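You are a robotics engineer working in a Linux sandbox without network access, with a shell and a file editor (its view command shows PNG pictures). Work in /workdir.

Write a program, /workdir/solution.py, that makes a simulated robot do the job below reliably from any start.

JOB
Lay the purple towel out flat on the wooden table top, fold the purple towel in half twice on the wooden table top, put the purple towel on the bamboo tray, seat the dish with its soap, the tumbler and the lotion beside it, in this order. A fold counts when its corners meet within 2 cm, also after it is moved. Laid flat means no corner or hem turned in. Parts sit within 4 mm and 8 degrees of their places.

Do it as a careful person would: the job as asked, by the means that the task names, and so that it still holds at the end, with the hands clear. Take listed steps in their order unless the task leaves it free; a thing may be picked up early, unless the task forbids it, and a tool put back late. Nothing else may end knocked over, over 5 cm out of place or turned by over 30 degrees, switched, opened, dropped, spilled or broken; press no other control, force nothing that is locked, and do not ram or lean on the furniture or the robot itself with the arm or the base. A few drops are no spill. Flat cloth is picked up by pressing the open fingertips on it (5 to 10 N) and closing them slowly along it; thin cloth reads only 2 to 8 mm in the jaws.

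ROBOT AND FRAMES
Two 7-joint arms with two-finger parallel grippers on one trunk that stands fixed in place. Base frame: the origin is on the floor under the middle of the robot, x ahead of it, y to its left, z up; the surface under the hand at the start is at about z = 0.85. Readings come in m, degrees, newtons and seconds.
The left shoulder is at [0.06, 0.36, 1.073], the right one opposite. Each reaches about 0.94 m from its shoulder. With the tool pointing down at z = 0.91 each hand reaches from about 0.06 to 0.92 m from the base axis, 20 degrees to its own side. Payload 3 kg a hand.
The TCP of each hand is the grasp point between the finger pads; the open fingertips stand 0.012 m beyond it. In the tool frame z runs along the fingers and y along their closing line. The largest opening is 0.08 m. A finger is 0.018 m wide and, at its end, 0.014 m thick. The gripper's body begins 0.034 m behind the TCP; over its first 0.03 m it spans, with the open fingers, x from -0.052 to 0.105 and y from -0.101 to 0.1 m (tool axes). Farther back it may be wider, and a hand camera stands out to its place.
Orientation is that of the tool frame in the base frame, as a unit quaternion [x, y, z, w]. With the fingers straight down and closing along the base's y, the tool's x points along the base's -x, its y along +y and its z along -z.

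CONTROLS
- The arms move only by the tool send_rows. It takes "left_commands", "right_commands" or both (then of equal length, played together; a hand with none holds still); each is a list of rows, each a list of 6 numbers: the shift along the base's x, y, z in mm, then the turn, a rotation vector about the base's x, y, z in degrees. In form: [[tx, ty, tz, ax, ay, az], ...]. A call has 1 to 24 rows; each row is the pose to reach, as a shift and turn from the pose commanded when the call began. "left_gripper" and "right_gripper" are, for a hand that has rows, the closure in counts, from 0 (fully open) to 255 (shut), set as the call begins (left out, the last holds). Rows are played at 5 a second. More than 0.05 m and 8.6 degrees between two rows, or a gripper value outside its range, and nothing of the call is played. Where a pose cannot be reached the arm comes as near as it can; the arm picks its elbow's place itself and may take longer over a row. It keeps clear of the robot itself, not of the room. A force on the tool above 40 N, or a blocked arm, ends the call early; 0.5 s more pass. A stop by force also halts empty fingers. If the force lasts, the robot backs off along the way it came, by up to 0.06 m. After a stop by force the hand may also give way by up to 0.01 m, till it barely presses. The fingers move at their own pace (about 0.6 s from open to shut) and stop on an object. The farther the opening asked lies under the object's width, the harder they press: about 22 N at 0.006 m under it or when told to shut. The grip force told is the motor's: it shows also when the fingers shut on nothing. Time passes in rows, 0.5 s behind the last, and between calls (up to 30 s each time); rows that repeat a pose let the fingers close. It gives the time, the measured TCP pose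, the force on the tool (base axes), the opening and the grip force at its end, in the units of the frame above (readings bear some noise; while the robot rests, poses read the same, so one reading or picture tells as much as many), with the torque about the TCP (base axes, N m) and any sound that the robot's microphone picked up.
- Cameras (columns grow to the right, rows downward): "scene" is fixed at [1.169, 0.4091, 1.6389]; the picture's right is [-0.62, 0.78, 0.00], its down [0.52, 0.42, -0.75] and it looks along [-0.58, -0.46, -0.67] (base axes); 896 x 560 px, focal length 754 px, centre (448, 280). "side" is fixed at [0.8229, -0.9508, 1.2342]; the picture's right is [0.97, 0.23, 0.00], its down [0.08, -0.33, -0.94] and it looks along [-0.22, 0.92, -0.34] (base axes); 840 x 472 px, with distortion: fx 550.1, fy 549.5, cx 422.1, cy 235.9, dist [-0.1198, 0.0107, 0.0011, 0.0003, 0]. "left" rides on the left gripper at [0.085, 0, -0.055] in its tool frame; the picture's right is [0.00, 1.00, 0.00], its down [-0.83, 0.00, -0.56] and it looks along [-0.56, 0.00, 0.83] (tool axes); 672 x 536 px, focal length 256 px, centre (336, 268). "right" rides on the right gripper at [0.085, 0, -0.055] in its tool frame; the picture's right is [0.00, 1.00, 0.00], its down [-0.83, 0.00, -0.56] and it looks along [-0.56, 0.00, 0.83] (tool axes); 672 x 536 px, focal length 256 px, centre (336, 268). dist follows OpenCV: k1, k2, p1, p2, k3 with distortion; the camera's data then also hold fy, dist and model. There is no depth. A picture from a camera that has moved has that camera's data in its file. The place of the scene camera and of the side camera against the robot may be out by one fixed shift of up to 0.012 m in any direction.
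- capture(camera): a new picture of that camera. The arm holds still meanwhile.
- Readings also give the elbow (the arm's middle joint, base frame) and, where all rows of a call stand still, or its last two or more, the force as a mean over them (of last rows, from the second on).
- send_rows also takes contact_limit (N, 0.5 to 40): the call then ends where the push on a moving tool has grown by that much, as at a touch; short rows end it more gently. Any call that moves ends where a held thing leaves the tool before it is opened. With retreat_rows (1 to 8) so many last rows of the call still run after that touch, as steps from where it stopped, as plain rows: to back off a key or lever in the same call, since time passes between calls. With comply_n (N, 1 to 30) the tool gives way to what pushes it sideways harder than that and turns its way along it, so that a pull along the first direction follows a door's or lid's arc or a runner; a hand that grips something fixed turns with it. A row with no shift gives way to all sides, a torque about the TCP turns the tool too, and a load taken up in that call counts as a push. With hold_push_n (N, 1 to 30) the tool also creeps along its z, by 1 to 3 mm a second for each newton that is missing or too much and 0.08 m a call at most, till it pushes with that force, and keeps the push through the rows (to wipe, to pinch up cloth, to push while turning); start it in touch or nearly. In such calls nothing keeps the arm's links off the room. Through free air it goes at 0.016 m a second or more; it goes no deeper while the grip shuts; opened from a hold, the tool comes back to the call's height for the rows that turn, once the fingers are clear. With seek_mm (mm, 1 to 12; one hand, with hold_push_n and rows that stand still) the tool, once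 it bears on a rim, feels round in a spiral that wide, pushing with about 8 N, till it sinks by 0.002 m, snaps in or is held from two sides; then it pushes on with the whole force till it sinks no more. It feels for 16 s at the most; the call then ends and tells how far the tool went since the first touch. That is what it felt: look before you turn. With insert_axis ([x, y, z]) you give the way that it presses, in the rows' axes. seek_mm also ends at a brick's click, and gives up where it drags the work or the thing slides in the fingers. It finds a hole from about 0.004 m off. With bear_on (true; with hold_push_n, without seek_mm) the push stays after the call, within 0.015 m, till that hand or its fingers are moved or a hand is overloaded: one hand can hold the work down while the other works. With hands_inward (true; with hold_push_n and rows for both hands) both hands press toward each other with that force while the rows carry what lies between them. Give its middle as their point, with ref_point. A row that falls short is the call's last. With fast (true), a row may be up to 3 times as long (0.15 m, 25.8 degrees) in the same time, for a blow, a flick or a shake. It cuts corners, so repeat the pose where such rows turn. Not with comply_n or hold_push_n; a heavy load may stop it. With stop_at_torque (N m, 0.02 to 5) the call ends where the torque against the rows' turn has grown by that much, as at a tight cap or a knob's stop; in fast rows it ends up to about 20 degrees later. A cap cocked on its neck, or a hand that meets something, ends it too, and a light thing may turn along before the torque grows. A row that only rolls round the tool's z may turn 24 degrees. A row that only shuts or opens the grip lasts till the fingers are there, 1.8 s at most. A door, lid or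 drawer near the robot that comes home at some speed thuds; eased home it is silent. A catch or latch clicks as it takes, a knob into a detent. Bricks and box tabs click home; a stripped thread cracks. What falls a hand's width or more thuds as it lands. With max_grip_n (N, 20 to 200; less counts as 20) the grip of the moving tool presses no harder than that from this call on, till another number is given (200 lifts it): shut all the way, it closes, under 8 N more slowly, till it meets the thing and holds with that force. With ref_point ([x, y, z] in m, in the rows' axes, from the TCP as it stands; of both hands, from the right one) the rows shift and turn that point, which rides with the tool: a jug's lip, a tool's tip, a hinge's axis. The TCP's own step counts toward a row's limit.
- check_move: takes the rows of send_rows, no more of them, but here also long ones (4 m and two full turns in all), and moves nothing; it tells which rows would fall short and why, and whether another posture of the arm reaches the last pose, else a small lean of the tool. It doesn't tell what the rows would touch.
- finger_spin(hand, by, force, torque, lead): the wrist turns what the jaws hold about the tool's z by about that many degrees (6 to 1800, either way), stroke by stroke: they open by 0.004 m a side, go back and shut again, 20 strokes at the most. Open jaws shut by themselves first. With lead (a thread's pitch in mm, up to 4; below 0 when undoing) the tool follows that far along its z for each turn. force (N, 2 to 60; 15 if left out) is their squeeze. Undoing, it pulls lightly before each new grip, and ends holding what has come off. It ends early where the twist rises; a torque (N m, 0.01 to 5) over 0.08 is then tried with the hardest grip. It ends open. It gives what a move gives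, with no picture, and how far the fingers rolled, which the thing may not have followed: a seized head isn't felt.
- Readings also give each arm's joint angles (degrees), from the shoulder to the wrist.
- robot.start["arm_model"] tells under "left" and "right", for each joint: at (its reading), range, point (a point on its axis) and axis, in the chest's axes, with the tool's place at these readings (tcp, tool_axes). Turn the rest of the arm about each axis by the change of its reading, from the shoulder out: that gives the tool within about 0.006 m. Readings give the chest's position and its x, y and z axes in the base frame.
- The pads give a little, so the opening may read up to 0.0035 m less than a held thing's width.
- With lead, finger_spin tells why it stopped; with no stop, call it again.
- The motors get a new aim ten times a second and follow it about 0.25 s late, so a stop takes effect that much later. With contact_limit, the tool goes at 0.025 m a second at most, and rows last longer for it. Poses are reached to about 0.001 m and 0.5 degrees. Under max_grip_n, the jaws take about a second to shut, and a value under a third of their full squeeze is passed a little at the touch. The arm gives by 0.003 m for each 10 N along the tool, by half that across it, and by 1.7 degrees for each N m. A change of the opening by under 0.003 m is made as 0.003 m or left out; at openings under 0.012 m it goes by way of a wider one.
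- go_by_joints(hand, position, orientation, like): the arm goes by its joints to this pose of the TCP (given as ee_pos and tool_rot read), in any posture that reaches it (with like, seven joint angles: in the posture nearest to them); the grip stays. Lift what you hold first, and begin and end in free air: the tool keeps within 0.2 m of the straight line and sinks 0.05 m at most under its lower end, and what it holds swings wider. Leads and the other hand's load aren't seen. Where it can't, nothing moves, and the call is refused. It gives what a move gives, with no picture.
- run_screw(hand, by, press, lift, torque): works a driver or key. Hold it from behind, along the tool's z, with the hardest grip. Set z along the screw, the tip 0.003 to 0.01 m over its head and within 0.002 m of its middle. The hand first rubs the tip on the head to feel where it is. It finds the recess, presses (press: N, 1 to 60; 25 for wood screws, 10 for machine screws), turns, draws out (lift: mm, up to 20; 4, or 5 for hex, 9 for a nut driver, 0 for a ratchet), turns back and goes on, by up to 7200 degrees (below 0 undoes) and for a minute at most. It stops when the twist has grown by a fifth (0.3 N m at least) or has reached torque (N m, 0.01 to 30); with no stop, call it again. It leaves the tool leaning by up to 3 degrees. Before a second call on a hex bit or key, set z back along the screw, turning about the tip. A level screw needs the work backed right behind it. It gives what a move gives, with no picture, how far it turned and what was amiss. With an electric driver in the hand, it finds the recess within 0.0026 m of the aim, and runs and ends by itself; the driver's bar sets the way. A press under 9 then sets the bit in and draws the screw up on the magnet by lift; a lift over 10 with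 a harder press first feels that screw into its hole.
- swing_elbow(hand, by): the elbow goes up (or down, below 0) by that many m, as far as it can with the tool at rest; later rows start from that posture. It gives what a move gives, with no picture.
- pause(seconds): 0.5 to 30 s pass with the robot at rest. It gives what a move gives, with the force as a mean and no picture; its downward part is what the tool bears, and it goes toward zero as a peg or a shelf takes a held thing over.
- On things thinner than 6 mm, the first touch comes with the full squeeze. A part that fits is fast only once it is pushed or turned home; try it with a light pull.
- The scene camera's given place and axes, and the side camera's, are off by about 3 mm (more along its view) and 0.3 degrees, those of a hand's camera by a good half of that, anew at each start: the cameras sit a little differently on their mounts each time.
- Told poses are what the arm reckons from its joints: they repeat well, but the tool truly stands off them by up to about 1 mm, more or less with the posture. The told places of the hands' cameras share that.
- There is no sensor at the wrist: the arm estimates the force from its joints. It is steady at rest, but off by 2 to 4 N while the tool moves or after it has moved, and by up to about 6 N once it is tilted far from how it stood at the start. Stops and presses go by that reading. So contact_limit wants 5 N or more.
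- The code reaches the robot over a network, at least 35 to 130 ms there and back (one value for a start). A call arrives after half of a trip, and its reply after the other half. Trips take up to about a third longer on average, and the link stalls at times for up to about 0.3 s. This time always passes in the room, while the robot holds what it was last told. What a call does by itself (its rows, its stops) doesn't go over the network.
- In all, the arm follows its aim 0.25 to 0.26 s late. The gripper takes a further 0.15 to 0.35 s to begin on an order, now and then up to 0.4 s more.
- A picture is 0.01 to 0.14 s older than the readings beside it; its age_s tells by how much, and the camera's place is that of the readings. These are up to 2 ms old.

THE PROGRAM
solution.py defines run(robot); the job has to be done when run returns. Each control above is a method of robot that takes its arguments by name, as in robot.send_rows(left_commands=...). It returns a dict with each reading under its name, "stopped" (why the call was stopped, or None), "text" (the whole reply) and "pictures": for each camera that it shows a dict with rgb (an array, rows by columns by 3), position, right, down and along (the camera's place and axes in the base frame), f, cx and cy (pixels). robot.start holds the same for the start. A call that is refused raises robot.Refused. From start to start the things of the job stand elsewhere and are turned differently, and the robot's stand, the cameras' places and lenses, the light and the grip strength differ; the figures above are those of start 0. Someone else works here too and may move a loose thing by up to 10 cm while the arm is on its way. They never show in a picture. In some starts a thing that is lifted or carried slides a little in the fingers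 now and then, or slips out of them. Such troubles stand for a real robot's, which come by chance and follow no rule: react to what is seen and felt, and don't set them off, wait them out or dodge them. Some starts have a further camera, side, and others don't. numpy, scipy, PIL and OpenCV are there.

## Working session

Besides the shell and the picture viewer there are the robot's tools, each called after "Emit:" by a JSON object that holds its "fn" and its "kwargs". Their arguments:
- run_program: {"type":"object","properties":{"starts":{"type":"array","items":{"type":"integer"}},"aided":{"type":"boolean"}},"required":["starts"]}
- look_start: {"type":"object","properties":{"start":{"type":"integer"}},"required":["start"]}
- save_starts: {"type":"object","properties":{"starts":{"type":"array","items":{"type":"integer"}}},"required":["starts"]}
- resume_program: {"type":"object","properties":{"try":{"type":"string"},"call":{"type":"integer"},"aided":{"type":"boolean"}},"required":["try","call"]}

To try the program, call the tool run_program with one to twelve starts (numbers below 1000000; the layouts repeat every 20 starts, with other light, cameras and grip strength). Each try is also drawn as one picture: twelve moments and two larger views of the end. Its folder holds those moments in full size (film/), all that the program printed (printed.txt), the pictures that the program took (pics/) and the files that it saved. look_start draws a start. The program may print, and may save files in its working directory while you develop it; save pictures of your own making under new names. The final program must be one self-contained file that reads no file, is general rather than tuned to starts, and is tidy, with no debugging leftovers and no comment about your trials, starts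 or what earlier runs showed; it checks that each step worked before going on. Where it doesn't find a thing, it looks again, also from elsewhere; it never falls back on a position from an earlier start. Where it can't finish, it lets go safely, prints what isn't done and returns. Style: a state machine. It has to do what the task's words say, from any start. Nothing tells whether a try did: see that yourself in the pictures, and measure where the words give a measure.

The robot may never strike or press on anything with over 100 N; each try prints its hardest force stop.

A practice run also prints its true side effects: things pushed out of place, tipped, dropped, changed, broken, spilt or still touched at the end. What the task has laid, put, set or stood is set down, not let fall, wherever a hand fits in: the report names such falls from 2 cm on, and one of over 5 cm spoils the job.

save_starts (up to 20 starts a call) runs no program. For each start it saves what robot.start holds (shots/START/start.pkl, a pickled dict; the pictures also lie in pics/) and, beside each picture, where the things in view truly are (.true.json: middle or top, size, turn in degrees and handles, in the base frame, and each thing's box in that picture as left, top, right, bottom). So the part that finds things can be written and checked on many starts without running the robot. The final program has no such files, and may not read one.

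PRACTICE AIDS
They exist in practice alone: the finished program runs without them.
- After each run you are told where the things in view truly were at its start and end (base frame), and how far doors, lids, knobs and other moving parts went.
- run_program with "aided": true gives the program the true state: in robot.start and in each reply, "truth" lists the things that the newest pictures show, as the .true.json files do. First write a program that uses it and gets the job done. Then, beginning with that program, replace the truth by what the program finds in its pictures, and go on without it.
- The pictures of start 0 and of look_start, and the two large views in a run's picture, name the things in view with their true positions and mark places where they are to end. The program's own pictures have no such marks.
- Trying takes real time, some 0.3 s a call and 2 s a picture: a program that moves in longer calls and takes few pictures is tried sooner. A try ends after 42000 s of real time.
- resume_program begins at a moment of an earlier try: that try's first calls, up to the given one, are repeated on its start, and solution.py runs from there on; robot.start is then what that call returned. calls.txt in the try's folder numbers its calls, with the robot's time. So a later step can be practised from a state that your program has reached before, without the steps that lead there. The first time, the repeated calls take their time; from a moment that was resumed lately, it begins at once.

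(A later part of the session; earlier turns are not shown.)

```bash
cd /workdir && cat src/f_job.py | head -420
```

```text
# ---------------------------------------------------------------- the job

SIDE = {LEFT: 1, RIGHT: -1}
AHEAD = vec(1, 0)
LAYER = 0.005
EMPTY_JAWS, ONE_PINCHED_LAYER = 0.0015, 0.0054
OVERHANG, PACKET_OVERHANG = 0.024, 0.03
# For one and two layers: what a fold's aim allows, ahead and to the left, for the droop of the hem at the edge.
ALLOWANCE = {1: vec(-0.006, 0.002), 2: vec(-0.001, -0.007)}
# The hand's way into the bay and out of it: distance past the middle, height, lean.
INTO_BAY = ((-0.14, 0.185, 10), (-0.13, 0.15, 25), (-0.07, 0.135, 40), (-0.02, 0.1, 42), (0.02, 0.072, 42),
            (0.035, 0.066, 42))
OUT_OF_BAY = ((0.06, 0.09, 42), (0.07, 0.13, 20))
NO_TOE, TOE_IN, TOE_LEFT_OUT = {LEFT: 0, RIGHT: 0}, {LEFT: 8, RIGHT: 8}, {LEFT: -30, RIGHT: 8}
STEPS = ("lay the towel flat", "fold it once", "fold it twice", "put it on the tray",
         *("seat the " + item.name for item in GOODS))


def abreast(places, height, ahead=AHEAD, lean=0, toe_in=NO_TOE):
    """The hands side by side, cameras outward, jaws closing along the way ahead."""
    return reachable({hand: Pose(xy, height, bearing(ahead) - 90 * SIDE[hand],
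                                 lean * ahead - SIDE[hand] * toe_in[hand] * left_of(ahead))
                      for hand, xy in places.items()})


def pair(x, y, half_gap):
    return {hand: vec(x, y + side * half_gap) for hand, side in SIDE.items()}


def scooping(places, height, toe_in, opening=FULL_OPENING, lean=45):
    """The leaning poses in which the tips of the lower fingers are at these places."""
    poses = abreast(places, height, AHEAD, lean, toe_in)
    tips = {hand: pose.rotation.apply([0, -SIDE[hand] * opening / 2, FINGERTIP]) for hand, pose in poses.items()}
    return {hand: pose.moved(-tips[hand][:2], -tips[hand][2]) for hand, pose in poses.items()}


class Job:
    """Each state is a method that checks its own result and returns the next state."""
    TRIES = 5

    def __init__(self, robot):
        self.robot = robot
        self.arms = Arms(robot)
        self.mount = {hand: np.zeros(6) for hand in BOTH}
        self.wood = dict.fromkeys(BOTH)
        self.todo = STEPS
        self.edge = self.tray = self.towel = self.hem = None
        self.smoothed = False
        self.places = {}
        self.overview = self.grasp = self.held = None
        self.failed_grasps = []

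    def run(self, state):
        visits = Counter()
        while state:
            visits[state, self.todo] += 1
            if visits[state, self.todo] > self.TRIES * (2 if state in (self.size_up, self.check_flat) else 1):
                break
            try:
                state = state()
            except (StepFailed, self.robot.Refused) as trouble:
                print(f"{state.__name__}: {trouble}")
                self.let_go()
                if state not in (self.survey, self.review):
                    state = self.size_up if "put it on the tray" in self.todo else self.find_item
        self.let_go()
        print("Not done: " + ", ".join(self.todo) if self.todo else "Done.")

    def done(self, step):
        """This step holds now; those after it are still to do."""
        self.todo = STEPS[STEPS.index(step) + 1:]

    def let_go(self):
        """Sets down whatever is held, opens the jaws and lifts both hands clear."""
        arms = self.arms
        try:
            holding = [hand for hand in BOTH if arms.reply[hand + "_grasp_force"] > 5 and arms.opening(hand) > 0.0015]
            if holding:
                lower = {hand: replace(arms.pose[hand], xy=np.maximum(arms.pose[hand].xy, [self.edge + 0.1, -1]))
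                         for hand in holding}
                arms.try_move(lower)
                arms.try_move(at_height(lower, 0.025), contact_limit=6)
                arms.stay(holding, 2, jaws=max(arms.opening(hand) for hand in holding) + 0.012)
            clear = reachable({hand: Pose(pose.xy, max(pose.height, 0.18), pose.yaw)
                               for hand, pose in arms.pose.items()})
            arms.try_move({hand: arms.pose[hand].moved(up=0.03) for hand in BOTH}, clear)
            arms.stay(BOTH, jaws=FULL_OPENING)
            for hand in BOTH:
                if arms.is_twisted(hand):
                    arms.untwist(hand, within_reach(hand, Pose(clear[hand].xy, 0.25, -45 * SIDE[hand])))
        except self.robot.Refused as trouble:
            print(f"could not clear the hands: {trouble}")

    def look(self, hand):
        picture = self.robot.capture(camera=hand)["pictures"][hand]
        view = View(picture, self.arms.pose[hand], self.arms.opening(hand), self.mount[hand], self.wood[hand])
        self.wood[hand] = view.wood
        return view

    # ------------------------------------------------------------ finding the way about

    def survey(self):
        """Finds the tray and the table's edge, and with them how the right camera sits on its hand."""
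        for x, y in ((0.5, -0.27), (0.6, -0.2), (0.44, -0.4)):
            self.arms.move({RIGHT: Pose(vec(x, y), 0.32), LEFT: Pose(vec(x, y + 0.58), 0.32)}, jaws=FULL_OPENING)
            views = [self.look(RIGHT)]
            self.edge = table_edge(views[0])
            if self.find_tray(views[0]) and self.edge:
                break
        else:
            raise StepFailed("the tray or the table's edge is not in view")
        self.towel = towel_outline([self.look(LEFT)], self.table_grid(0.003), 0.015)
        for pose in (Pose(vec(self.edge + 0.1, self.tray.xy[1]), 0.22), Pose(self.tray.xy - [0.06, 0.03], 0.17, 90)):
            self.arms.move(reachable({RIGHT: pose}))
            views.append(self.look(RIGHT))
        self.tray, met, mount = fit(TRAY, self.tray, views, on_level(), (6, 4, 3, 2), [0.002] * 3 + [0.003] * 3)
        if met < 0.6:
            raise StepFailed("the views of the tray disagree")
        self.mount[RIGHT] = mount
        self.edge = table_edge(views[1]) or self.edge
        return self.bring_towel

    def table_grid(self, cell):
        return Grid(vec(self.edge - 0.06, -0.6), vec(self.edge + 0.5, 0.8), cell)

    def find_tray(self, view):
        """Follows the tray from where it was, or searches for it; True if it was seen."""
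        def guesses():
            if self.tray:
                yield self.tray
            yield TRAY.search(view, Grid(vec(0.3, -0.75), vec(1.1, 0.25), 0.002))

        for guess in guesses():
            place, met, _ = fit(TRAY, guess, [view], on_level(), (5, 3, 2))
            if met > 0.45:
                self.tray = place
                return True
        return False

    @property
    def lane(self):
        """The y along which the towel is spread: beside the tray and within reach of both hands."""
        return float(np.clip(0.0, self.tray.xy[1] + 0.35, self.tray.xy[1] + 0.38))

    @property
    def near_lane(self):
        """The y along which the folded towel lies."""
        return self.tray.xy[1] + 0.305

    def see_towel(self, poses, height):
        """The towel's outline from these poses; from higher up if it isn't wholly in view."""
        for up in (0.0, 0.08, 0.16):
            self.arms.move(reachable({hand: pose.moved(up=up) for hand, pose in poses.items()}), jaws=FULL_OPENING)
            views = [self.look(hand) for hand in poses]
            rough = towel_outline(views, self.table_grid(0.003), height)
            if rough:
                close = Grid(rough.centre - 0.28, rough.centre + 0.28, 0.001)
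                self.towel = towel_outline(views, close, height) or rough
                if self.towel.whole:
                    return views
        raise StepFailed("the towel is not wholly in view")

    def see_from_both_sides(self, x, y, layers):
        return self.see_towel(abreast(pair(self.edge + x, y, 0.09), 0.2 - 0.015 * layers), layers * LAYER)

    # ------------------------------------------------------------ handling cloth

    def hover(self, poses, jaws, height):
        """Brings the hands over these poses and makes sure that the towel is still where it was."""
        self.arms.move(reachable({hand: pose.moved(up=0.075) for hand, pose in poses.items()}), jaws=jaws)
        if not self.towel.still_there([self.look(hand) for hand in poses], height, self.edge):
            raise StepFailed("the towel has been moved")

    def touch_down(self, poses, jaws, force):
        """Presses the fingertips on the cloth, whose top the poses give."""
        self.arms.move({hand: pose.moved(up=FINGERTIP + 0.02) for hand, pose in poses.items()},
                       {hand: pose.moved(up=FINGERTIP) for hand, pose in poses.items()}, jaws=jaws)
        self.arms.stay(poses, 4, hold_push_n=force)

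    def pinch(self, poses, jaws, force):
        self.touch_down(poses, jaws, force)
        self.arms.stay(poses, 3, hold_push_n=force, jaws=0)
        self.arms.try_move(self.arms.raised(poses, 0.004), jaws=0)

    def unpinch(self, hands, jaws):
        """Opens the jaws while they press on the cloth, which draws the pinch flat."""
        self.arms.stay(hands, 3, hold_push_n=4)
        self.arms.stay(hands, 3, hold_push_n=4, jaws=jaws)

    def pinch_top_layer(self, poses, jaws):
        """Pinches with both hands till each holds one layer. A layer under it is shed by gripping higher."""
        arms = self.arms
        self.pinch(poses, jaws, 5)
        for attempt in range(1, 7):
            empty = [hand for hand in BOTH if arms.opening(hand) < EMPTY_JAWS]
            thick = [hand for hand in BOTH if arms.opening(hand) > ONE_PINCHED_LAYER]
            if empty:
                self.pinch({hand: poses[hand] for hand in empty}, jaws + 0.002 * attempt, 6)
            elif thick:
                arms.stay(thick, jaws=0.026)
                arms.move(arms.raised(thick, 0.004))
                arms.stay(thick, jaws=0)
            else:
                return
        raise StepFailed("the hem's corners could not be pinched alone")

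    def slide(self, starts, way, jaws):
        """Moves the cloth over the table under the fingertips."""
        arms = self.arms
        self.touch_down(starts, jaws, 7)
        level = [reachable({hand: pose.at(arms.pose[hand].height) for hand, pose in station.items()})
                 for station in way]
        arms.try_move(*level, step=0.016, hold_push_n=7)
        arms.move(arms.raised(starts, 0.05))

    def overhang(self, layers):
        """How far the near hem stands out over the table's edge. A single layer droops there, so its far hem tells."""
        near, far = self.towel.hem(NEAR), self.towel.hem(FAR)
        seen = {hand: self.edge - near[hand][0] for hand in BOTH}
        return {hand: max(out, self.edge + TOWEL_LENGTH - 0.003 - far[hand][0]) if layers == 1 and out > 0.002 else out
                for hand, out in seen.items()}

    def draw_to(self, overhang, layers):
        """Slides the towel by its leading corners till its near hem stands out that far."""
        shifts = {hand: vec(now - overhang, 0) for hand, now in self.overhang(layers).items()}
        if shifts[LEFT][0] + shifts[RIGHT][0] > 0.012:
            spots = {hand: vec(min(x - 0.05, farthest_x(hand, y) - shifts[hand][0]), y)
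                     for hand, (x, y) in self.towel.hem(FAR).items()}
        else:
            spots = {hand: vec(max(x + 0.06, self.edge + 0.05, self.edge + 0.03 - shifts[hand][0]), y)
                     for hand, (x, y) in self.towel.hem(NEAR).items()}
        starts = abreast(spots, layers * LAYER, toe_in=TOE_IN)
        self.hover(starts, 0.03, layers * LAYER)
        self.slide(starts, [{hand: pose.moved(shifts[hand]) for hand, pose in starts.items()}], 0.03)

    def scoop(self, hem, toe_in, layers):
        """Grips what stands out over the table's edge by its faces; the lower fingers come up from below."""
        arms = self.arms
        before = {hand: vec(min(x, self.edge - 0.02) - 0.016, y) for hand, (x, y) in hem.items()}
        under = {hand: vec(self.edge - 0.005, y) for hand, (_, y) in hem.items()}
        above = scooping(before, 0.035, toe_in, lean=22)
        wide, shut = scooping(under, 0.004, toe_in), scooping(under, 0.004, toe_in, 0.008 + 0.0015 * layers)
        arms.move(above, scooping(before, -0.03, toe_in), jaws=FULL_OPENING)
        arms.move(scooping(under, -0.03, toe_in), wide, step=0.012)
        arms.send({hand: [wide[hand].toward(shut[hand], share) for share in (0.1, 0.4, 0.7, 1, 1, 1)]
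                   for hand in hem}, jaws=0)
        if min(arms.opening(hand) for hand in hem) < 0.0019 * layers - 0.0003:
            arms.send({hand: [shut[hand].toward(wide[hand], share) for share in (0.4, 0.7, 1)] for hand in hem},
                      jaws=FULL_OPENING)
            arms.move(scooping(before, 0, toe_in), above)
            raise StepFailed("not all layers were caught")

    def take_near_hem(self, layers, height):
        """Brings the near hem over the table's edge and lifts it by its corners. Gives how the hands are toed."""
        for _ in range(4):
            out = self.overhang(layers)
            if all(-0.006 < out[hand] - OVERHANG < 0.009 for hand in BOTH) and abs(out[LEFT] - out[RIGHT]) < 0.01:
                break
            self.draw_to(OVERHANG, layers)
            self.see_from_both_sides(0.12, self.towel.centre[1], layers)
        else:
            raise StepFailed("the hem could not be brought over the table's edge")
        hem = self.towel.hem(NEAR)
        # Close before its shoulder the left arm can only lean the hand with the wrist turned aside.
        toe_in = TOE_LEFT_OUT if layers == 1 and stretch(LEFT, hem[LEFT]) < 0.34 else TOE_IN
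        self.scoop(hem, toe_in, layers)

        def holding(x, height, lean):
            places = {hand: vec(self.edge + x, self.arms.pose[hand].xy[1]) for hand in BOTH}
            return abreast(places, height, AHEAD, lean, toe_in)

        self.arms.move(holding(0.012, 0.075, 25), holding(0.02, height + 0.02, 0), holding(0.06, height, 0), step=0.02)
        self.check_held(BOTH)
        return toe_in

    def check_held(self, hands):
        if min(self.arms.opening(hand) for hand in hands) < 0.001:
            raise StepFailed("the towel slipped out of a hand")

    def let_hem_down(self, hands, ahead):
        """Opens the jaws and strokes the upright hem flat."""
        arms = self.arms
        arms.stay(hands, jaws=0.04)
        arms.move(arms.raised(hands, 0.003, 0.04 * ahead), step=0.02)
        arms.move(arms.raised(hands, 0.06, 0.005 * ahead))

    def fold_over(self, length, layers):
        """Takes the near hem, draws the towel within easy reach and lays that hem on the far one."""
        arms, edge = self.arms, self.edge
        toe_in = self.take_near_hem(layers, length / 2)
        y, middle = self.towel.meeting_point(NEAR, layers)[0][1], self.towel.centre[1]
        offsets = {hand: vec(-out, arms.pose[hand].xy[1] - y) + ALLOWANCE[layers]
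                   for hand, out in self.overhang(layers).items()}
        ahead_of_hands = Grid(vec(edge + 0.11, middle - 0.22), vec(edge + 0.4, middle + 0.22), 0.001)
        lying = towel_outline([self.look(hand) for hand in BOTH], ahead_of_hands, layers * LAYER)
        if not lying:
            raise StepFailed("the far hem is not in view")
        far, ahead = lying.meeting_point(FAR, layers)

        def holding(short, height):
            places = {hand: far + (along - short) * ahead + beside * left_of(ahead)
                      for hand, (along, beside) in offsets.items()}
            return abreast(places, height, ahead, 0, toe_in)

        low = FINGERTIP + 0.002 + 0.012 * layers
        arms.move(holding(0.046, low + 0.047), holding(0, low), step=0.015)
        self.check_held(BOTH)
        self.let_hem_down(BOTH, ahead)
        self.see_from_both_sides(far[0] - edge - length / 4, middle, 2 * layers)

    def lay_out(self):
        """Lets the held towel hang beyond the table's edge and draws it onto the top."""
        arms = self.arms
        half_gap = np.linalg.norm(arms.pose[LEFT].xy - arms.pose[RIGHT].xy) / 2

        def holding(x, height):
            return abreast(pair(self.edge + x, self.lane, half_gap), height)

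        arms.move(arms.raised(BOTH, 0.14), holding(0.06, 0.37), holding(-0.04, 0.37), step=0.035)
        arms.move(holding(-0.04, 0.31), step=0.03, dwell=1)
        self.check_held(BOTH)
        end = holding(0.35, 0.022)
        for hand, pose in end.items():
            roll = math.radians(abs(pose.lean[0]))
            end[hand] = pose.at(max(pose.height, 0.016 + 0.102 * math.sin(roll) - 0.034 * math.cos(roll)))
        arms.try_move(holding(0.06, 0.28), end, step=0.03)

    # ------------------------------------------------------------ the towel

    def size_up(self):
        """Looks at what has become of the towel and picks the step that fits its shape."""
        y = np.clip(self.towel.centre[1] if self.towel else self.lane, self.lane - 0.1, self.lane + 0.12)
        self.see_from_both_sides(0.16, y, 1)
        towel = self.towel
        if "fold it twice" not in self.todo and towel.area < 0.36 * TOWEL_AREA:
            return self.draw_packet if towel.centre[1] > self.near_lane - 0.12 else self.check_bay
        if "fold it once" not in self.todo and towel.measures(TOWEL_LENGTH / 2, TOWEL_WIDTH, 0.03, True):
            return self.turn_strip if towel.size[0] < towel.size[1] else self.fold_twice
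        self.todo = STEPS
        return self.check_flat if towel.area > 0.7 * TOWEL_AREA else self.bring_towel

    def see_bundle(self):
        """The free hem on top of the bundle, from its right corner to its left."""
        middle = self.towel.centre if self.towel else vec(self.edge + 0.15, self.lane + 0.2)
        self.arms.move({RIGHT: Pose(vec(self.edge + 0.11, min(self.lane, middle[1]) - 0.22), 0.18, 90)})
        for _ in range(2):
            back = max(0.0, self.towel.size[0] / 2 - 0.07) if self.towel else 0.0
            view, = self.see_towel({LEFT: Pose(middle + [0.04 - back, 0], 0.17)}, 0.02)
            if np.linalg.norm(self.towel.centre - middle) < 0.04:
                break
            middle = self.towel.centre
        hem = top_hem(view, self.towel, 0.024)
        return self.towel.corners[1:3] if hem is None else hem[[0, -1]]

    def bring_towel(self):
        """Slides the bundle within reach of both hands."""
        right, left = self.hem = self.see_bundle()
        if stretch(RIGHT, right) > 0.77 or stretch(LEFT, left) > 0.77:
            ahead = -left_of(unit(left - right))
            start = {LEFT: Pose((right + left) / 2 - 0.025 * ahead, 0.025, bearing(ahead))}
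            self.hover(start, 0.04, 0.02)
            self.slide(reachable(start), [{LEFT: Pose(vec(self.edge + 0.12, self.lane + 0.05), 0)}], 0.04)
            self.towel = self.towel.moved(self.arms.pose[LEFT].xy - start[LEFT].xy)
            self.hem = self.see_bundle()
        return self.spread_towel

    def spread_towel(self):
        """Takes the top hem by its corners and lays the towel out."""
        arms = self.arms
        right, left = self.hem
        along = unit(left - right)
        ahead = -left_of(along)
        spots = {LEFT: left - 0.024 * along - 0.029 * ahead, RIGHT: right + 0.022 * along - 0.023 * ahead}
        grips = abreast(spots, 0.016, ahead)
        self.hover(grips, 0.03, 0.016)
        self.pinch_top_layer(grips, 0.03)
        self.lay_out()
        low = [hand for hand in BOTH if arms.pose[hand].height < 0.025 and abs(arms.pose[hand].lean[0]) < 12]
        if low:
            self.unpinch(low, 0.032)
        arms.stay(BOTH, jaws=0.035)
        arms.move(arms.raised(BOTH, 0.06, (-0.02, 0)))
        self.smoothed = False
        return self.check_flat

    def check_flat(self):
        """Flat means full size, all of it on the table, and the same corners seen from both sides."""
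        views = self.see_from_both_sides(0.18, self.lane, 1)
        towel = self.towel
        share = towel.area / TOWEL_AREA
        if share < 0.7:
            raise StepFailed("the towel did not open")
        if towel.corners[:, 0].min() < self.edge:
            self.draw_to(-0.035, 1)
            return self.check_flat
        if share > 0.91 and towel.measures(TOWEL_LENGTH, TOWEL_WIDTH, 0.025) and not towel.stands_up(views, LAYER):
            self.done("lay the towel flat")
            return self.fold_once
        return self.turn_over if self.smoothed else self.smooth_towel

    def smooth_towel(self):
        """Drawing the towel back pulls out rucks at its far corners."""
        self.draw_to(-0.008, 1)
        self.smoothed = True
        return self.check_flat

    def turn_over(self):
        """Lays the towel out anew, held by its near hem."""
        self.take_near_hem(1, 0.16)
        self.lay_out()
        self.let_hem_down(BOTH, AHEAD)
        self.smoothed = False
        return self.check_flat

    def fold_once(self):
        self.fold_over(TOWEL_LENGTH, 1)
        if not self.towel.measures(TOWEL_LENGTH / 2, TOWEL_WIDTH, 0.02):
            raise StepFailed("the first fold is not even")
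```

Emit:
{"fn": "resume_program", "kwargs": {"try": "033_start121", "call": 73, "aided": true}}

```text
start 121: the program ran to its end; ended at 150 s after 31 calls; force stops 0; side effects: none; picture: runs/034_start121/film.png
truly, at the start (base frame, m): purple towel middle [0.501, 0.351, 0.862], its own corners [[0.514, 0.209, 0.853], [0.521, 0.206, 0.871], [0.54, 0.488, 0.878], [0.466, 0.497, 0.853]], 31% lying open; wooden table top top [0.835, -0.15, 0.85], turned -90.0 degrees; bamboo tray top [0.715, -0.167, 0.856], turned -90.0 degrees; ribbed soap dish middle [0.516, -0.127, 0.864], turned -2.0 degrees; guest soap middle [0.513, -0.23, 0.867], turned -57.0 degrees; teal tumbler middle [0.51, -0.312, 0.894], turned -92.0 degrees; guest lotion bottle middle [0.507, -0.378, 0.894], turned -92.0 degrees; bamboo guest tray middle [0.715, -0.22, 0.863], turned -90.0 degrees; guest goods tray middle [0.512, -0.238, 0.854], turned -92.0 degrees; worn brush head middle [0.948, 0.15, 1.043], turned -90.0 degrees; foundation brush middle [0.86, 0.307, 0.857], turned 87.0 degrees; pink tablet middle [0.78, 0.464, 0.857], turned 90.0 degrees; orange tablet middle [0.759, 0.485, 0.857], turned 90.0 degrees; toothbrush button middle [0.935, 0.15, 0.95], slid to -0.0 (shut 0.0, open 0.003); tablet dish middle [0.78, 0.485, 0.857], turned 90.0 degrees; powder brush middle [0.9, 0.307, 0.86], turned 94.0 degrees
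truly, at the end (base frame, m): purple towel middle [0.721, -0.174, 0.869], its own corners [[0.629, -0.243, 0.869], [0.624, -0.229, 0.875], [0.629, -0.236, 0.863], [0.642, -0.241, 0.864]], 28% lying open; wooden table top top [0.835, -0.15, 0.85], turned -90.0 degrees; bamboo tray top [0.715, -0.167, 0.856], turned -90.0 degrees; ribbed soap dish middle [0.516, -0.127, 0.864], turned -2.0 degrees; guest soap middle [0.513, -0.23, 0.867], turned -57.0 degrees; teal tumbler middle [0.51, -0.312, 0.894], turned -92.0 degrees; guest lotion bottle middle [0.507, -0.378, 0.894], turned -92.0 degrees; bamboo guest tray middle [0.715, -0.22, 0.863], turned -90.0 degrees; orange tablet middle [0.759, 0.485, 0.857], turned 90.0 degrees; guest goods tray middle [0.512, -0.238, 0.854], turned -92.0 degrees; pink tablet middle [0.78, 0.464, 0.857], turned 90.0 degrees; tablet dish middle [0.78, 0.485, 0.857], turned 90.0 degrees; white tablet middle [0.78, 0.506, 0.857], turned 90.0 degrees; yellow tablet middle [0.801, 0.485, 0.857], turned 90.0 degrees; foundation brush middle [0.86, 0.307, 0.857], turned 87.0 degrees; powder brush middle [0.9, 0.307, 0.86], turned 94.0 degrees
truly, parts that move: toothbrush button slides from 0 (shut) to 3 (open) mm: -0 at the start, -0 to -0 on the way, -0 at the end; nail lamp start button slides from 0 (shut) to 3 (open) mm: -0 at the start, -0 to -0 on the way, -0 at the end; tweezers leg turns from 6 (shut) to 0 (open) degrees: -0 at the start, -0 to -0 on the way, -0 at the end; battery tester button slides from 0 (shut) to 3 (open) mm: -0 at the start, -0 to -0 on the way, -0 at the end
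```

```bash
cd /workdir && sed -n '420,699p' src/f_job.py
```

```text
            raise StepFailed("the first fold is not even")
        self.done("fold it once")
        return self.turn_strip

    def turn_strip(self):
        """Turns the strip so that one of its ends stands out over the table's edge."""
        edge, y = self.edge, self.near_lane
        start = {LEFT: Pose(self.towel.centre, 2 * LAYER, bearing(self.towel.ahead))}
        self.arms.move({**at_height(start, 0.085), RIGHT: Pose(vec(edge + 0.11, self.lane - 0.33), 0.18, 90)})
        self.hover(start, FULL_OPENING, 2 * LAYER)
        pivot, end = vec(edge + 0.195, y + 0.07), vec(edge + TOWEL_WIDTH / 2 - OVERHANG - 0.002, y)
        way = [Pose(pivot, 0, -25), Pose(pivot, 0, -65), Pose(end + [0.04, 0], 0, -92), Pose(end, 0, -92)]
        self.slide(start, [{LEFT: pose} for pose in way], FULL_OPENING)
        self.see_from_both_sides(0.12, y, 2)
        if not self.towel.measures(TOWEL_WIDTH, TOWEL_LENGTH / 2, 0.035):
            raise StepFailed("the strip did not turn")
        return self.fold_twice

    def fold_twice(self):
        self.fold_over(TOWEL_WIDTH, 2)
        if not self.towel.measures(TOWEL_WIDTH / 2, TOWEL_LENGTH / 2, 0.025):
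            raise StepFailed("the second fold is not even")
        self.done("fold it twice")
        return self.draw_packet

    def draw_packet(self):
        """Slides the packet back till its fold stands out over the table's edge."""
        edge, y = self.edge, self.near_lane
        start = {RIGHT: Pose(self.towel.centre, 4 * LAYER, bearing(self.towel.ahead))}
        self.arms.move({LEFT: Pose(vec(edge + 0.16, y + 0.28), 0.17, -90), **at_height(start, 0.1)})
        self.hover(start, FULL_OPENING, 3 * LAYER)
        end = Pose(vec(edge + self.towel.size[0] / 2 - PACKET_OVERHANG, y), 0)
        self.slide(start, [{RIGHT: end}], FULL_OPENING)
        self.see_towel({RIGHT: Pose(vec(edge + 0.04, y), 0.15, 45)}, 3 * LAYER)
        arrived = all(abs(out - PACKET_OVERHANG) < 0.012 for out in self.overhang(4).values())
        return self.carry_towel if arrived else self.draw_packet

    def over_bay(self, past_middle, height, lean=0, way=1):
        """The right hand on its way across the bay, to the left (1) or the right (-1), with its fingers trailing."""
        xy = self.tray.of([*(Tray.BAY + [0, way * past_middle]), 0])[:2]
        return Pose(xy, height, self.tray.yaw + 90 - 90 * way, way * lean * heading(self.tray.yaw - 90))

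    def carry_towel(self):
        """Takes the packet by its fold and draws it into the bay over a wall, which combs its layers together."""
        arms, edge = self.arms, self.edge
        way = 1 if spare_reach(RIGHT, self.over_bay(*INTO_BAY[-1])) > -0.005 else -1

        def stations(path):
            return [reachable({RIGHT: self.over_bay(*step, way)}) for step in path]

        x, y = np.mean(list(self.towel.hem(NEAR).values()), axis=0)
        self.scoop({RIGHT: vec(x, y)}, NO_TOE, 4)
        arms.move({RIGHT: Pose(vec(edge + 0.03, y), 0.08, 90, 30 * AHEAD)},
                  {RIGHT: Pose(vec(edge + 0.09, y), 0.18, 90)}, step=0.02)
        arms.move(reachable({RIGHT: Pose(vec(edge + 0.23, y - 0.06), 0.185, 90 - 50 * way)}), stations(INTO_BAY)[0],
                  step=0.03)
        self.check_held([RIGHT])
        self.find_tray(self.look(RIGHT))
        arms.move(*stations(INTO_BAY[1:]), step=0.015)
        arms.stay([RIGHT], jaws=0.06)
        arms.move(*stations(OUT_OF_BAY), step=0.02)
        return self.check_bay

    def check_bay(self):
        view, = self.see_towel({RIGHT: self.over_bay(0, 0.17)}, 4 * LAYER)
        self.find_tray(view)
        if np.any(abs(np.sort(self.towel.size) - [TOWEL_WIDTH / 2, TOWEL_LENGTH / 2]) > 0.05):
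            print("the folds have come apart")
            self.todo = STEPS[1:]
            return None
        local = self.tray.turn.inv().apply(lift(self.towel.border, 0) - self.tray.origin)[:, :2] - Tray.BAY
        off_centre = np.linalg.norm(local.min(axis=0) + local.max(axis=0)) / 2
        if np.all(abs(local) < Tray.BAY_SIZE / 2 + 0.01) and off_centre < 0.02:
            self.done("put it on the tray")
            return self.find_item
        return self.centre_packet

    def centre_packet(self):
        start = reachable({RIGHT: Pose(self.towel.centre, Tray.FLOOR + 4 * LAYER, self.tray.yaw)})
        self.hover(start, FULL_OPENING, 4 * LAYER)
        self.slide(start, [{RIGHT: self.over_bay(0, 0)}], FULL_OPENING)
        return self.check_bay

    # ------------------------------------------------------------ handling the goods

    @property
    def item(self):
        """The one that is next to be seated."""
        return GOODS[-len(self.todo)]

    def seat_of(self, item):
        if item is SOAP:
            dish = self.places.get(DISH)
            xy = dish.xy if dish and self.is_seated(DISH, dish) else self.seat_of(DISH).xy
            return Place.upright(xy, Tray.FLOOR + 0.009, self.tray.yaw)
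        spot = {DISH: Tray.DISH_SEAT, TUMBLER: Tray.TUMBLER_SEAT, LOTION: Tray.LOTION_SEAT}[item]
        return Place.upright(self.tray.of([*spot, 0])[:2], Tray.FLOOR, self.tray.yaw)

    def is_seated(self, item, place):
        seat = self.seat_of(item)
        square = item.is_round or abs(wrap(place.yaw - seat.yaw, 180)) < 6
        return np.linalg.norm(place.xy - seat.xy) < 0.004 and abs(place.height - seat.height) < 0.004 and square

    def blocks(self, but=()):
        others = [Block.around(item, place) for item, place in self.places.items() if item not in but]
        return tray_blocks(self.tray) + others

    def go_over(self, pose, height, **options):
        """Takes the right hand there without going below that height."""
        over = [at_height({RIGHT: end}, height) for end in (self.arms.pose[RIGHT], pose) if end.height < height - 0.005]
        self.arms.move(*over, reachable({RIGHT: pose}), **options)

    def take(self, grasp):
        """Grips the item and notes its place in the tool's axes."""
        arms, item = self.arms, grasp.item
        place = self.places[item]
        pose = grasp.pose(place, grasp.pick_yaw)
        over = max(place.height + item.size[2] + 0.03, pose.height + 0.045)
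        self.go_over(pose.at(over), 0.12, jaws=grasp.width + 0.02)
        view = self.look(RIGHT)
        place, met, _ = fit(item, place, [view], item.slack(0.005, 0.1, 0.002), (5, 3, 2))
        if met < 0.5 or met < 0.8 and item.likeness(view, place.origin[None], place.yaw)[0] < 0.1:
            raise StepFailed(f"the {item.name} is no longer there")
        place = fit(item, place, [view, self.overview], item.slack(0.003, 0.05, 0.002), (3, 2))[0]
        pose = grasp.pose(place, grasp.pick_yaw)
        arms.move(at_height({RIGHT: pose}, place.height + item.size[2] + 0.02), jaws=grasp.width + APPROACH_GAP + 0.003)
        arms.try_move({RIGHT: pose}, step=0.02, contact_limit=8)
        if arms.pose[RIGHT].height > pose.height + 0.003:
            self.failed_grasps.append(grasp)
            raise StepFailed(f"the hand met something over the {item.name}")
        arms.stay([RIGHT], 2, jaws=0)
        if abs(arms.opening(RIGHT) - grasp.width + 0.001) > 0.004:
            raise StepFailed(f"the jaws did not close on the {item.name}")
        del self.places[item]
        self.grasp = grasp
        self.note_held(Place.upright(place.xy, place.height, arms.pose[RIGHT].yaw) if item.is_round else place)

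    def note_held(self, place):
        """The jaws centre what they hold, so only its place along the pads is taken from the picture."""
        pose = self.arms.pose[RIGHT]
        inward = pose.rotation.inv()
        self.held = Place(inward.apply(place.origin - pose.point) * [1, 0, 1], inward * place.turn)

    def holding(self):
        pose = self.arms.pose[RIGHT]
        return Place(in_hand(pose, self.held.origin), pose.rotation * self.held.turn)

    def pose_for(self, place, near_yaw):
        """The tool's pose that brings what it holds to this place."""
        turn = place.turn * self.held.turn.inv()
        return Pose.measured(place.origin - turn.apply(self.held.origin), turn.as_quat(), near_yaw)

    def carry_to(self, pose):
        """Carries the held item there, as low as the things on the way allow."""
        load = np.vstack([hand_points(self.grasp.width), self.held.of(np.vstack(self.grasp.item.parts))])
        height = passing_height(self.arms.pose[RIGHT].moved(up=0.02), pose, load, self.blocks())
        self.go_over(pose, height, step=0.03)

    def lower_to(self, goal):
        """Lowers the held item till it stands; True if it got all the way down."""
        self.arms.try_move({RIGHT: goal.moved(up=-0.004)}, step=0.004, contact_limit=5)
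        return self.arms.pose[RIGHT].height < goal.height + 0.003

    def release(self):
        arms = self.arms
        arms.stay([RIGHT], jaws=self.grasp.width + RELEASE_GAP)
        arms.move(arms.raised([RIGHT], 0.03), at_height({RIGHT: arms.pose[RIGHT]}, 0.125), step=0.03)

    # ------------------------------------------------------------ the goods

    def find_item(self):
        """Looks over both trays, and from other places too if the next item isn't seen standing."""
        item, y = self.item, self.tray.xy[1]
        grid = Grid(vec(self.edge, y - 0.35), vec(self.edge + 0.42, y + 0.36), 0.003)
        for shape in (item, TOPPLED.get(item)):
            self.places.pop(shape, None)
        seated = [place.xy for other, place in self.places.items()
                  if item is not SOAP and other in GOODS[:GOODS.index(item)]]
        views = []
        for x, beside, height in ((0.13, -0.06, 0.22), (0.12, 0.14, 0.28), (0.22, -0.16, 0.26)):
            self.go_over(Pose(vec(self.edge + x, y + beside), height), 0.13, jaws=FULL_OPENING)
            self.overview = self.look(RIGHT)
            views.append(self.overview)
            self.find_tray(self.overview)
            for other in GOODS[GOODS.index(item):]:
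                place = locate(other, self.overview, grid, seated)[1]
                if place:
                    self.places[other] = place
            if item in self.places:
                return self.check_seat if self.is_seated(item, self.places[item]) else self.take_item
        if item in TOPPLED:
            (score, place), self.overview = max(((locate(TOPPLED[item], view, grid, seated), view) for view in views),
                                                key=lambda found: found[0][0])
            if score > 0.5:
                self.places[TOPPLED[item]] = place
                return self.stand_up
        raise StepFailed(f"the {item.name} is not to be seen")

    def stand_up(self):
        """A toppled item is first laid on the bare table. There it is taken aslant and swung upright."""
        arms, item = self.arms, TOPPLED[self.item]
        place, spot = self.places[item], Place.upright((self.edge + 0.13, self.tray.xy[1] + 0.25), 0, 130)
        if np.linalg.norm(place.xy - spot.xy) > 0.03 or abs(wrap(place.yaw - spot.yaw)) > 20:
            self.take(plan_grasp(item, place, spot, self.blocks([item]), self.failed_grasps))
            goal = self.pose_for(spot, 40)
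            self.carry_to(goal.moved(up=0.015))
            self.lower_to(goal)
            self.release()
            return self.find_item
        self.take(replace(grasps_of(item)[0], pitch=20, pick_yaw=spot.yaw))
        upright = spot.turn * Rotation.from_euler("y", 90, degrees=True)
        goal = self.pose_for(Place(spot.origin - upright.apply([TOPPLED_GRIP, 0, item.size[2] / 2]), upright), spot.yaw)
        arms.move(arms.raised([RIGHT], 0.06), {RIGHT: goal.moved(up=0.03)}, {RIGHT: goal.moved(up=0.012)}, step=0.03)
        self.lower_to(goal)
        arms.stay([RIGHT], 2, jaws=self.grasp.width + 0.02)
        back = goal.moved(0.05 * heading(spot.yaw), 0.02)
        arms.move({RIGHT: back}, reachable({RIGHT: Pose(back.xy, 0.16, spot.yaw)}), step=0.03)
        return self.find_item

    def take_item(self):
        item = self.item
        blocks = self.blocks((item, DISH) if item is SOAP else (item,))
        self.take(plan_grasp(item, self.places[item], self.seat_of(item), blocks, self.failed_grasps))
        return self.put_item

    def put_item(self):
        """Looks at the seat and at the item in the jaws, and lowers it; if it lands on the rim, again."""
        arms, item, grasp = self.arms, self.item, self.grasp
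        rim = {DISH: 0.006, SOAP: 0.009, TUMBLER: 0.008, LOTION: 0.014}[item]
        self.carry_to(grasp.pose(self.seat_of(item), grasp.seat_yaw).moved(up=rim + 0.008))
        for attempt in range(4):
            if abs(arms.opening(RIGHT) - grasp.width) > 0.006:
                raise StepFailed(f"the {item.name} slipped out")
            view = self.look(RIGHT)
            self.tray = fit(TRAY, self.tray, [view], on_level(0.003, 0.01), (4, 3, 2))[0]
            seen, met = held_place(item, view, self.holding())
            if met > 0.55 and (np.linalg.norm(seen.origin - self.holding().origin) > 0.003 or attempt):
                self.note_held(seen)
            seat, yaw = self.seat_of(item), self.holding().yaw
            yaw = yaw if item.is_round else wrap(seat.yaw, 180, yaw)
            goal = self.pose_for(Place.upright(seat.xy, seat.height, yaw), arms.pose[RIGHT].yaw)
            arms.move({RIGHT: goal.moved(up=rim + 0.003)}, dwell=1)
            if not self.lower_to(goal) and item in (DISH, TUMBLER) and attempt:
                arms.stay([RIGHT], 3, hold_push_n=8, seek_mm=4, insert_axis=[0, 0, -1])
            if arms.pose[RIGHT].height < goal.height + 0.003:
                break
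            arms.move({RIGHT: goal.moved(up=rim + 0.008)})
        else:
            self.lower_to(goal)
        self.release()
        return self.check_seat

    def check_seat(self):
        item, yaw = self.item, self.arms.pose[RIGHT].yaw
        self.go_over(Pose(self.seat_of(item).xy + 0.04 * heading(yaw), 0.135, yaw), 0.12, jaws=FULL_OPENING)
        view = self.look(RIGHT)
        self.find_tray(view)
        place, met, _ = fit(item, self.seat_of(item), [view], item.slack(0.004, 0.1, 0.0005), (4, 3, 2))
        if met < 0.45 or not self.is_seated(item, place):
            raise StepFailed(f"the {item.name} does not sit in its place")
        self.places[item] = place
        self.done("seat the " + item.name)
        return self.find_item if self.todo else self.review

    def review(self):
        """A last look: what was put in place must still be there."""
        self.go_over(Pose(self.tray.xy - [0.03, 0.03], 0.2), 0.13)
        view = self.look(RIGHT)
        self.find_tray(view)
        for item in (SOAP, TUMBLER, LOTION):
            seat = self.seat_of(item)
            if item.likeness(view, seat.origin[None], seat.yaw)[0] < 0.1:
                self.todo = STEPS[STEPS.index("seat the " + item.name):]
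                return self.find_item
        return None


def run(robot):
    job = Job(robot)
    job.run(job.survey)
```

```bash
cd /workdir && cat src/d_towel.py src/e_plan.py
```

```text
# ---------------------------------------------------------------- the towel in the pictures

TOWEL_LENGTH, TOWEL_WIDTH = 0.36, 0.3
TOWEL_AREA = TOWEL_LENGTH * TOWEL_WIDTH
NEAR, FAR = -1, 1


@dataclass(frozen=True)
class Outline:
    """The towel from above. Ahead is the one of its two axes that lies closer to x."""
    border: np.ndarray
    area: float
    whole: bool

    @property
    def ahead(self):
        return heading(wrap(cv2.minAreaRect(self.border.astype(np.float32))[2], 90))

    def corner(self, far, left):
        """The outermost point toward a corner; far and left are 1 or -1."""
        out = self.border @ (far * self.ahead + left * left_of(self.ahead))
        return self.border[out > out.max() - 0.001].mean(axis=0)

    @property
    def corners(self):
        """Near right, far right, far left, near left."""
        return np.array([self.corner(*signs) for signs in ((-1, -1), (1, -1), (1, 1), (-1, 1))])

    @property
    def centre(self):
        return np.array(cv2.minAreaRect(self.border.astype(np.float32))[0])

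    @property
    def size(self):
        return vec(np.ptp(self.border @ self.ahead), np.ptp(self.border @ left_of(self.ahead)))

    @property
    def sides(self):
        """The lengths of the right, far, left and near sides."""
        return np.linalg.norm(self.corners - np.roll(self.corners, -1, 0), axis=1)

    def measures(self, depth, width, tolerance, either_way=False):
        """True if the sides that run ahead have this depth and the others this width."""
        fits = np.all(abs(self.sides - [depth, width] * 2) < tolerance)
        return bool(fits) or either_way and self.measures(width, depth, tolerance)

    def hem(self, end):
        """For each hand, the point just inside its corner on the hem at the NEAR or FAR end."""
        ys = {RIGHT: self.corner(end, -1)[1] + 0.022, LEFT: self.corner(end, 1)[1] - 0.024}
        return {hand: vec(end * np.max(end * self.border[abs(self.border[:, 1] - y) < 0.005, 0]), y)
                for hand, y in ys.items()}

    def meeting_point(self, end, layers):
        """The point of a hem that a fold lays on the other hem's, and the way across that hem.

        A towel that is folded once has all its corners on the right.
        """
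        right, left = self.corner(end, -1), self.corner(end, 1)
        if layers == 1:
            return (right + left) / 2, -left_of(unit(left - right))
        return right, unit(self.corners[[1, 2]].sum(axis=0) - self.corners[[0, 3]].sum(axis=0))

    def moved(self, by):
        return replace(self, border=self.border + by)

    def widened(self, by):
        """The border, moved outward by this much."""
        loop = self.border[::5]
        away = outward(np.roll(loop, -3, 0) - np.roll(loop, 3, 0) + 1e-9)
        return loop + by * away * np.sign(np.sum(away * (loop - self.centre)))

    def still_there(self, views, height, table_edge_x):
        """True if these close views show cloth just inside the outline and none well outside it."""
        for by in (-0.012, 0.03):
            points = lift(self.widened(by), height)
            points = points[points[:, 0] > table_edge_x + 0.01]
            close = [points[view.sees(points) & (np.linalg.norm(points - view.position, axis=1) < 0.24)]
                     for view in views]
            purple = np.concatenate([view.at("purple", some) > 0.5 for view, some in zip(views, close)])
            if len(purple) > 20 and np.mean(purple == (by < 0)) < 0.85:
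                return False
        return True

    def stands_up(self, views, height):
        """True if one of the views shows cloth well outside the outline, as where a corner is raised."""
        outside = lift(self.widened(0.014), height)
        return any(np.sum(view.sees(outside) & (view.at("purple", outside) > 0.5)) >= 2 for view in views)


def towel_outline(views, grid, height):
    """The largest purple patch; each spot is judged by the camera that is most nearly over it."""
    points = grid.points(height)
    weights = [view.sees(points) / np.linalg.norm(points - view.position, axis=-1) ** 8 for view in views]
    purple = sum(w * view.at("purple", points) for w, view in zip(weights, views)) / (sum(weights) + 1e-9)
    patch = cv2.morphologyEx((purple > 0.5).astype(np.uint8), cv2.MORPH_OPEN, np.ones((2, 2), np.uint8), anchor=(0, 0))
    contours = cv2.findContours(((purple > 0.5) & (cv2.dilate(patch, np.ones((5, 5), np.uint8)) > 0)).astype(np.uint8),
                                cv2.RETR_EXTERNAL, cv2.CHAIN_APPROX_NONE)[0]
    if not contours:
        return None
    cells = max(contours, key=cv2.contourArea)
    area = cv2.contourArea(cells) * grid.cell ** 2
    if area < 0.008:
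        return None
    cells = cells[:, 0, ::-1]
    unknown = ndimage.maximum_filter(sum(weights) == 0, 5, mode="constant", cval=True)
    return Outline(grid.xy(cells), area, not unknown[cells[:, 0], cells[:, 1]].any())


def best_path(gain):
    """The column in each row that gives the greatest sum, moving one column a row at most."""
    totals = [gain[0]]
    for row in gain[1:]:
        totals.append(row + ndimage.maximum_filter1d(totals[-1], 3))
    path = [int(totals[-1].argmax())]
    for total in totals[-2::-1]:
        low = max(0, path[-1] - 1)
        path.append(low + int(total[low:path[-1] + 2].argmax()))
    return np.array(path[::-1])


def top_hem(view, outline, height):
    """Points along the free hem on top of the bundle, right to left. It casts a shadow on its far side."""
    ahead, left = outline.ahead, left_of(outline.ahead)
    along, across = np.arange(-0.19, 0.19, 0.002), np.arange(-0.09, 0.09, 0.001)
    xy = outline.centre + along[:, None, None] * left + across[None, :, None] * ahead
    light, purple = view.at("light", lift(xy, height)), view.at("purple", lift(xy, height)) > 0.5
    inside = ndimage.binary_erosion(ndimage.binary_closing(purple, np.ones((3, 5))), np.ones((1, 7)))
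    share = np.cumsum(purple, axis=1) / np.maximum(purple.sum(axis=1, keepdims=True), 1)
    step = -ndimage.gaussian_filter(light, (1.2, 1.0), order=(0, 1))
    gain = np.where(inside & (share > 0.45), np.clip(step, 0, 0.04), 0)
    path = best_path(gain)
    rows = np.arange(len(path))
    on_top = np.flatnonzero(purple[rows, np.maximum(path - 5, 0)])
    evidence = gain[rows, path]
    if len(on_top) < 100 or np.mean(evidence[on_top] > 0.01) < 0.5:
        return None
    curve = np.polyfit(along, across[path], 4, w=evidence)
    line = outline.centre + along[:, None] * left + np.polyval(curve, along)[:, None] * ahead
    return line[view.at("purple", lift(line - 0.004 * ahead, height)) > 0.5]


# ---------------------------------------------------------------- room for the hand

@dataclass(frozen=True)
class Block:
    """An upright box or cylinder that reaches from the table up to its top."""
    place: Place
    size: np.ndarray
    top: float
    is_round: bool = False

    @staticmethod
    def around(item, place):
        return Block(Place.upright(place.xy, 0, place.yaw), item.size[:2], place.height + item.size[2], item.is_round)

    def distance(self, points):
        local = abs(self.place.turn.inv().apply(points - self.place.origin)[:, :2])
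        beside = np.linalg.norm(local, axis=1) - self.size[0] / 2 if self.is_round else (local - self.size / 2).max(axis=1)
        return np.maximum(beside, points[:, 2] - TABLE_Z - self.top).min()


def tray_blocks(tray):
    """The walls, the divider and the folded towel."""
    x, y = (Tray.SIZE - Tray.WALL) / 2
    across, along = vec(Tray.SIZE[0], Tray.WALL), vec(Tray.WALL, Tray.SIZE[1])
    parts = [((0, y), across, Tray.HEIGHT), ((0, -y), across, Tray.HEIGHT), ((0, Tray.DIVIDER_Y), across, Tray.HEIGHT),
             ((x, 0), along, Tray.HEIGHT), ((-x, 0), along, Tray.HEIGHT), (Tray.BAY, Tray.BAY_SIZE - 0.03, 0.045)]
    return [Block(Place.upright(tray.of([*centre, 0])[:2], 0, tray.yaw), size, top) for centre, size, top in parts]


def hand_points(opening):
    """Points on the underside of the hand, in the tool's axes."""
    body = [box((-0.028, 0, 0.028), np.linspace(-0.102, 0.102, 21), (-0.034, -0.06)),
            box((-0.052, -0.04), (-0.018, 0, 0.018), (-0.038, -0.06)),
            box(np.linspace(0.04, 0.106, 7), (-0.016, 0, 0.016), (-0.037,))]
    fingers = [box((-0.009, 0, 0.009), side * (opening / 2 + thick * vec(0, 0.5, 1)), (z,)) for side in (-1, 1)
               for thick, z in ((0.014, FINGERTIP), (0.014, -0.005), (0.021, -0.012), (0.027, -0.018))]
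    return np.vstack(body + fingers)


def room(points, blocks):
    return min(block.distance(points) for block in blocks)


def in_hand(pose, points):
    return pose.point + pose.rotation.apply(points)


@dataclass(frozen=True)
class Grasp:
    """How the right hand takes an item and how it is turned at the seat."""
    item: Item
    above_foot: float
    width: float
    turn: float = 0.0
    pitch: float = 0.0
    pick_yaw: float = 0.0
    seat_yaw: float = 0.0

    def yaws(self, place):
        if self.item.is_round:
            return range(-60, 151, 30)
        first = wrap(place.yaw + self.turn, 180, -15)
        return [yaw for yaw in (first, first + 180) if yaw < 160]

    def pose(self, place, near_yaw):
        yaw = near_yaw if self.item.is_round else wrap(place.yaw + self.turn, 180, near_yaw)
        return Pose(place.xy, place.height + self.above_foot, yaw, self.pitch * heading(yaw))


GRASPS = (Grasp(DISH, 0.02, 0.056),
          Grasp(SOAP, 0.025, 0.044), Grasp(SOAP, 0.025, 0.068, turn=90),
          Grasp(TUMBLER, 0.064, 0.056),
          Grasp(LOTION, 0.057, 0.03), Grasp(LOTION, 0.0765, 0.018),
          Grasp(TOPPLED[TUMBLER], 0.036, 0.054), Grasp(TOPPLED[LOTION], 0.018, 0.03))
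APPROACH_GAP, RELEASE_GAP = 0.012, 0.008


def grasps_of(item):
    return [grasp for grasp in GRASPS if grasp.item is item]


def plan_grasp(item, place, seat, blocks, avoid):
    """The grasp that leaves most room at both ends with little turning and leaning."""
    def merit(grasp, at, yaw, gap):
        pose = grasp.pose(at, yaw)
        clear = room(in_hand(pose, hand_points(grasp.width + gap)), blocks)
        short = 300 * max(0.0, -spare_reach(RIGHT, pose.moved(up=0.04)))
        hidden = room(lift([at.xy - 0.055 * heading(yaw)], 0.065), blocks) < 0.008
        return 1000 * min(clear, 0.005) + 100 * min(clear, 0.02) - short - 2 * hidden

    best = (-np.inf, None)
    for (rank, grasp), pitch in itertools.product(enumerate(grasps_of(item)), (0, -10, 10, -20, 20, -30, 30)):
        grasp = replace(grasp, pitch=pitch)
        picks = {yaw: merit(grasp, place, yaw, APPROACH_GAP) for yaw in grasp.yaws(place)}
        puts = {yaw: merit(grasp, seat, yaw, RELEASE_GAP) for yaw in grasp.yaws(seat)}
        for (pick_yaw, pick), (seat_yaw, put) in itertools.product(picks.items(), puts.items()):
            effort = abs(pitch) / 15 + abs(pick_yaw - seat_yaw) / 90 + abs(seat_yaw - 60) / 200 + 3 * rank
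            tried = any(other.item is item and abs(other.pick_yaw - pick_yaw) < 15 and other.pitch == pitch
                        for other in avoid)
            score = pick + put - effort - 20 * tried
            if score > best[0]:
                best = (score, replace(grasp, pick_yaw=pick_yaw, seat_yaw=seat_yaw))
    return best[1]


def passing_height(start, end, points, blocks):
    """The lowest height at which these points of the tool pass over everything on the way."""
    height = max(start.height, end.height)
    way = [start.toward(end, share) for share in np.linspace(0, 1, 25)]
    while min(room(in_hand(within_reach(RIGHT, pose.at(height)), points), blocks) for pose in way) < 0.015 and height < 0.25:
        height += 0.01
    return height
```

```bash
cd /workdir && grep -v '^PIC' runs/034*/log.txt | cut -c1-260; ls runs/034_start121 runs/034_start121/pics
```

```text
S start t114 c0 [-87, 154, 14] rel [[-9, 0, 7], [-3, 4, -11], [-4, 9, -5]] xy 10 top 33 ctr [-157, 246, 12] 80.0 [40, 15, -5, 111, 2, 54, -55]
S turned t128 c0 [-310, 186, 14] rel [[0, 11, 7], [5, 3, -11], [10, 3, -5]] xy 13 top 32 ctr [-220, 262, 12] 80.0 [60, 14, -13, 112, 4, 55, 0]
   ahead 0.5562616586685181 [192, 156]
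   scoop [80.0, 9.0] hem [[192, 189], [22, 21]] c0 [-20, 20, 14] rel [[0, 11, 7], [5, 3, -11], [10, 3, -5]] d01 13 d32 8 max 20 xy 13 top 32 open 0.26 sides [190, 137, 180, 152] J [[94, -42, -85, 124, -45, 68, -59], [88, 23, -34, 130, -79, 26, 41]]
S scooped t134 c0 [-314, 188, 20] rel [[1, 11, 13], [4, 4, -13], [9, 3, -9]] xy 11 top 35 ctr [-225, 260, 12] 9.0 [88, 23, -34, 130, -79, 26, 41]
S hang t138 c0 [-191, 188, 220] rel [[11, 13, 11], [-7, 6, -16], [1, 5, -13]] xy 19 top 231 ctr [-173, 256, 128] 8.6 [62, 12, -18, 110, -14, 45, -36]
S over t141 c0 [119, -74, 221] rel [[7, 12, 12], [-5, 5, -16], [2, 5, -12]] xy 14 top 233 ctr [140, -7, 131] 8.6 [28, 35, -18, 81, 5, 36, -78]
S down t146 c0 [-73, -72, 68] rel [[10, 8, 22], [1, 5, -13], [8, 4, -12]] xy 13 top 91 ctr [10, -7, 31] 8.5 [57, 27, -40, 133, -1, -12, -63]
S end t150 c0 [-86, -76, 19] rel [[-5, 14, 6], [0, 7, -6], [13, 2, -5]] xy 22 top 41 ctr [6, -7, 19] 80.0 [46, 31, -39, 90, 21, 66, -86]
runs/034_start121:
calls.txt
film
film.png
log.txt
pics
printed.txt
solution.py

runs/034_start121/pics:
091_right.json
091_right.png
093_left.json
093_left.png
094_right.json
094_right.png
095_right.json
095_right.png
104_right.json
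104_right.png
105_right.json
105_right.png
110_scene.json
110_scene.png
111_right.json
111_right.png
113_scene.json
113_scene.png
114_right.json
114_right.png
116_scene.json
116_scene.png
117_right.json
117_right.png
119_scene.json
119_scene.png
120_right.json
120_right.png
124_scene.json
124_scene.png
125_right.json
125_right.png
```

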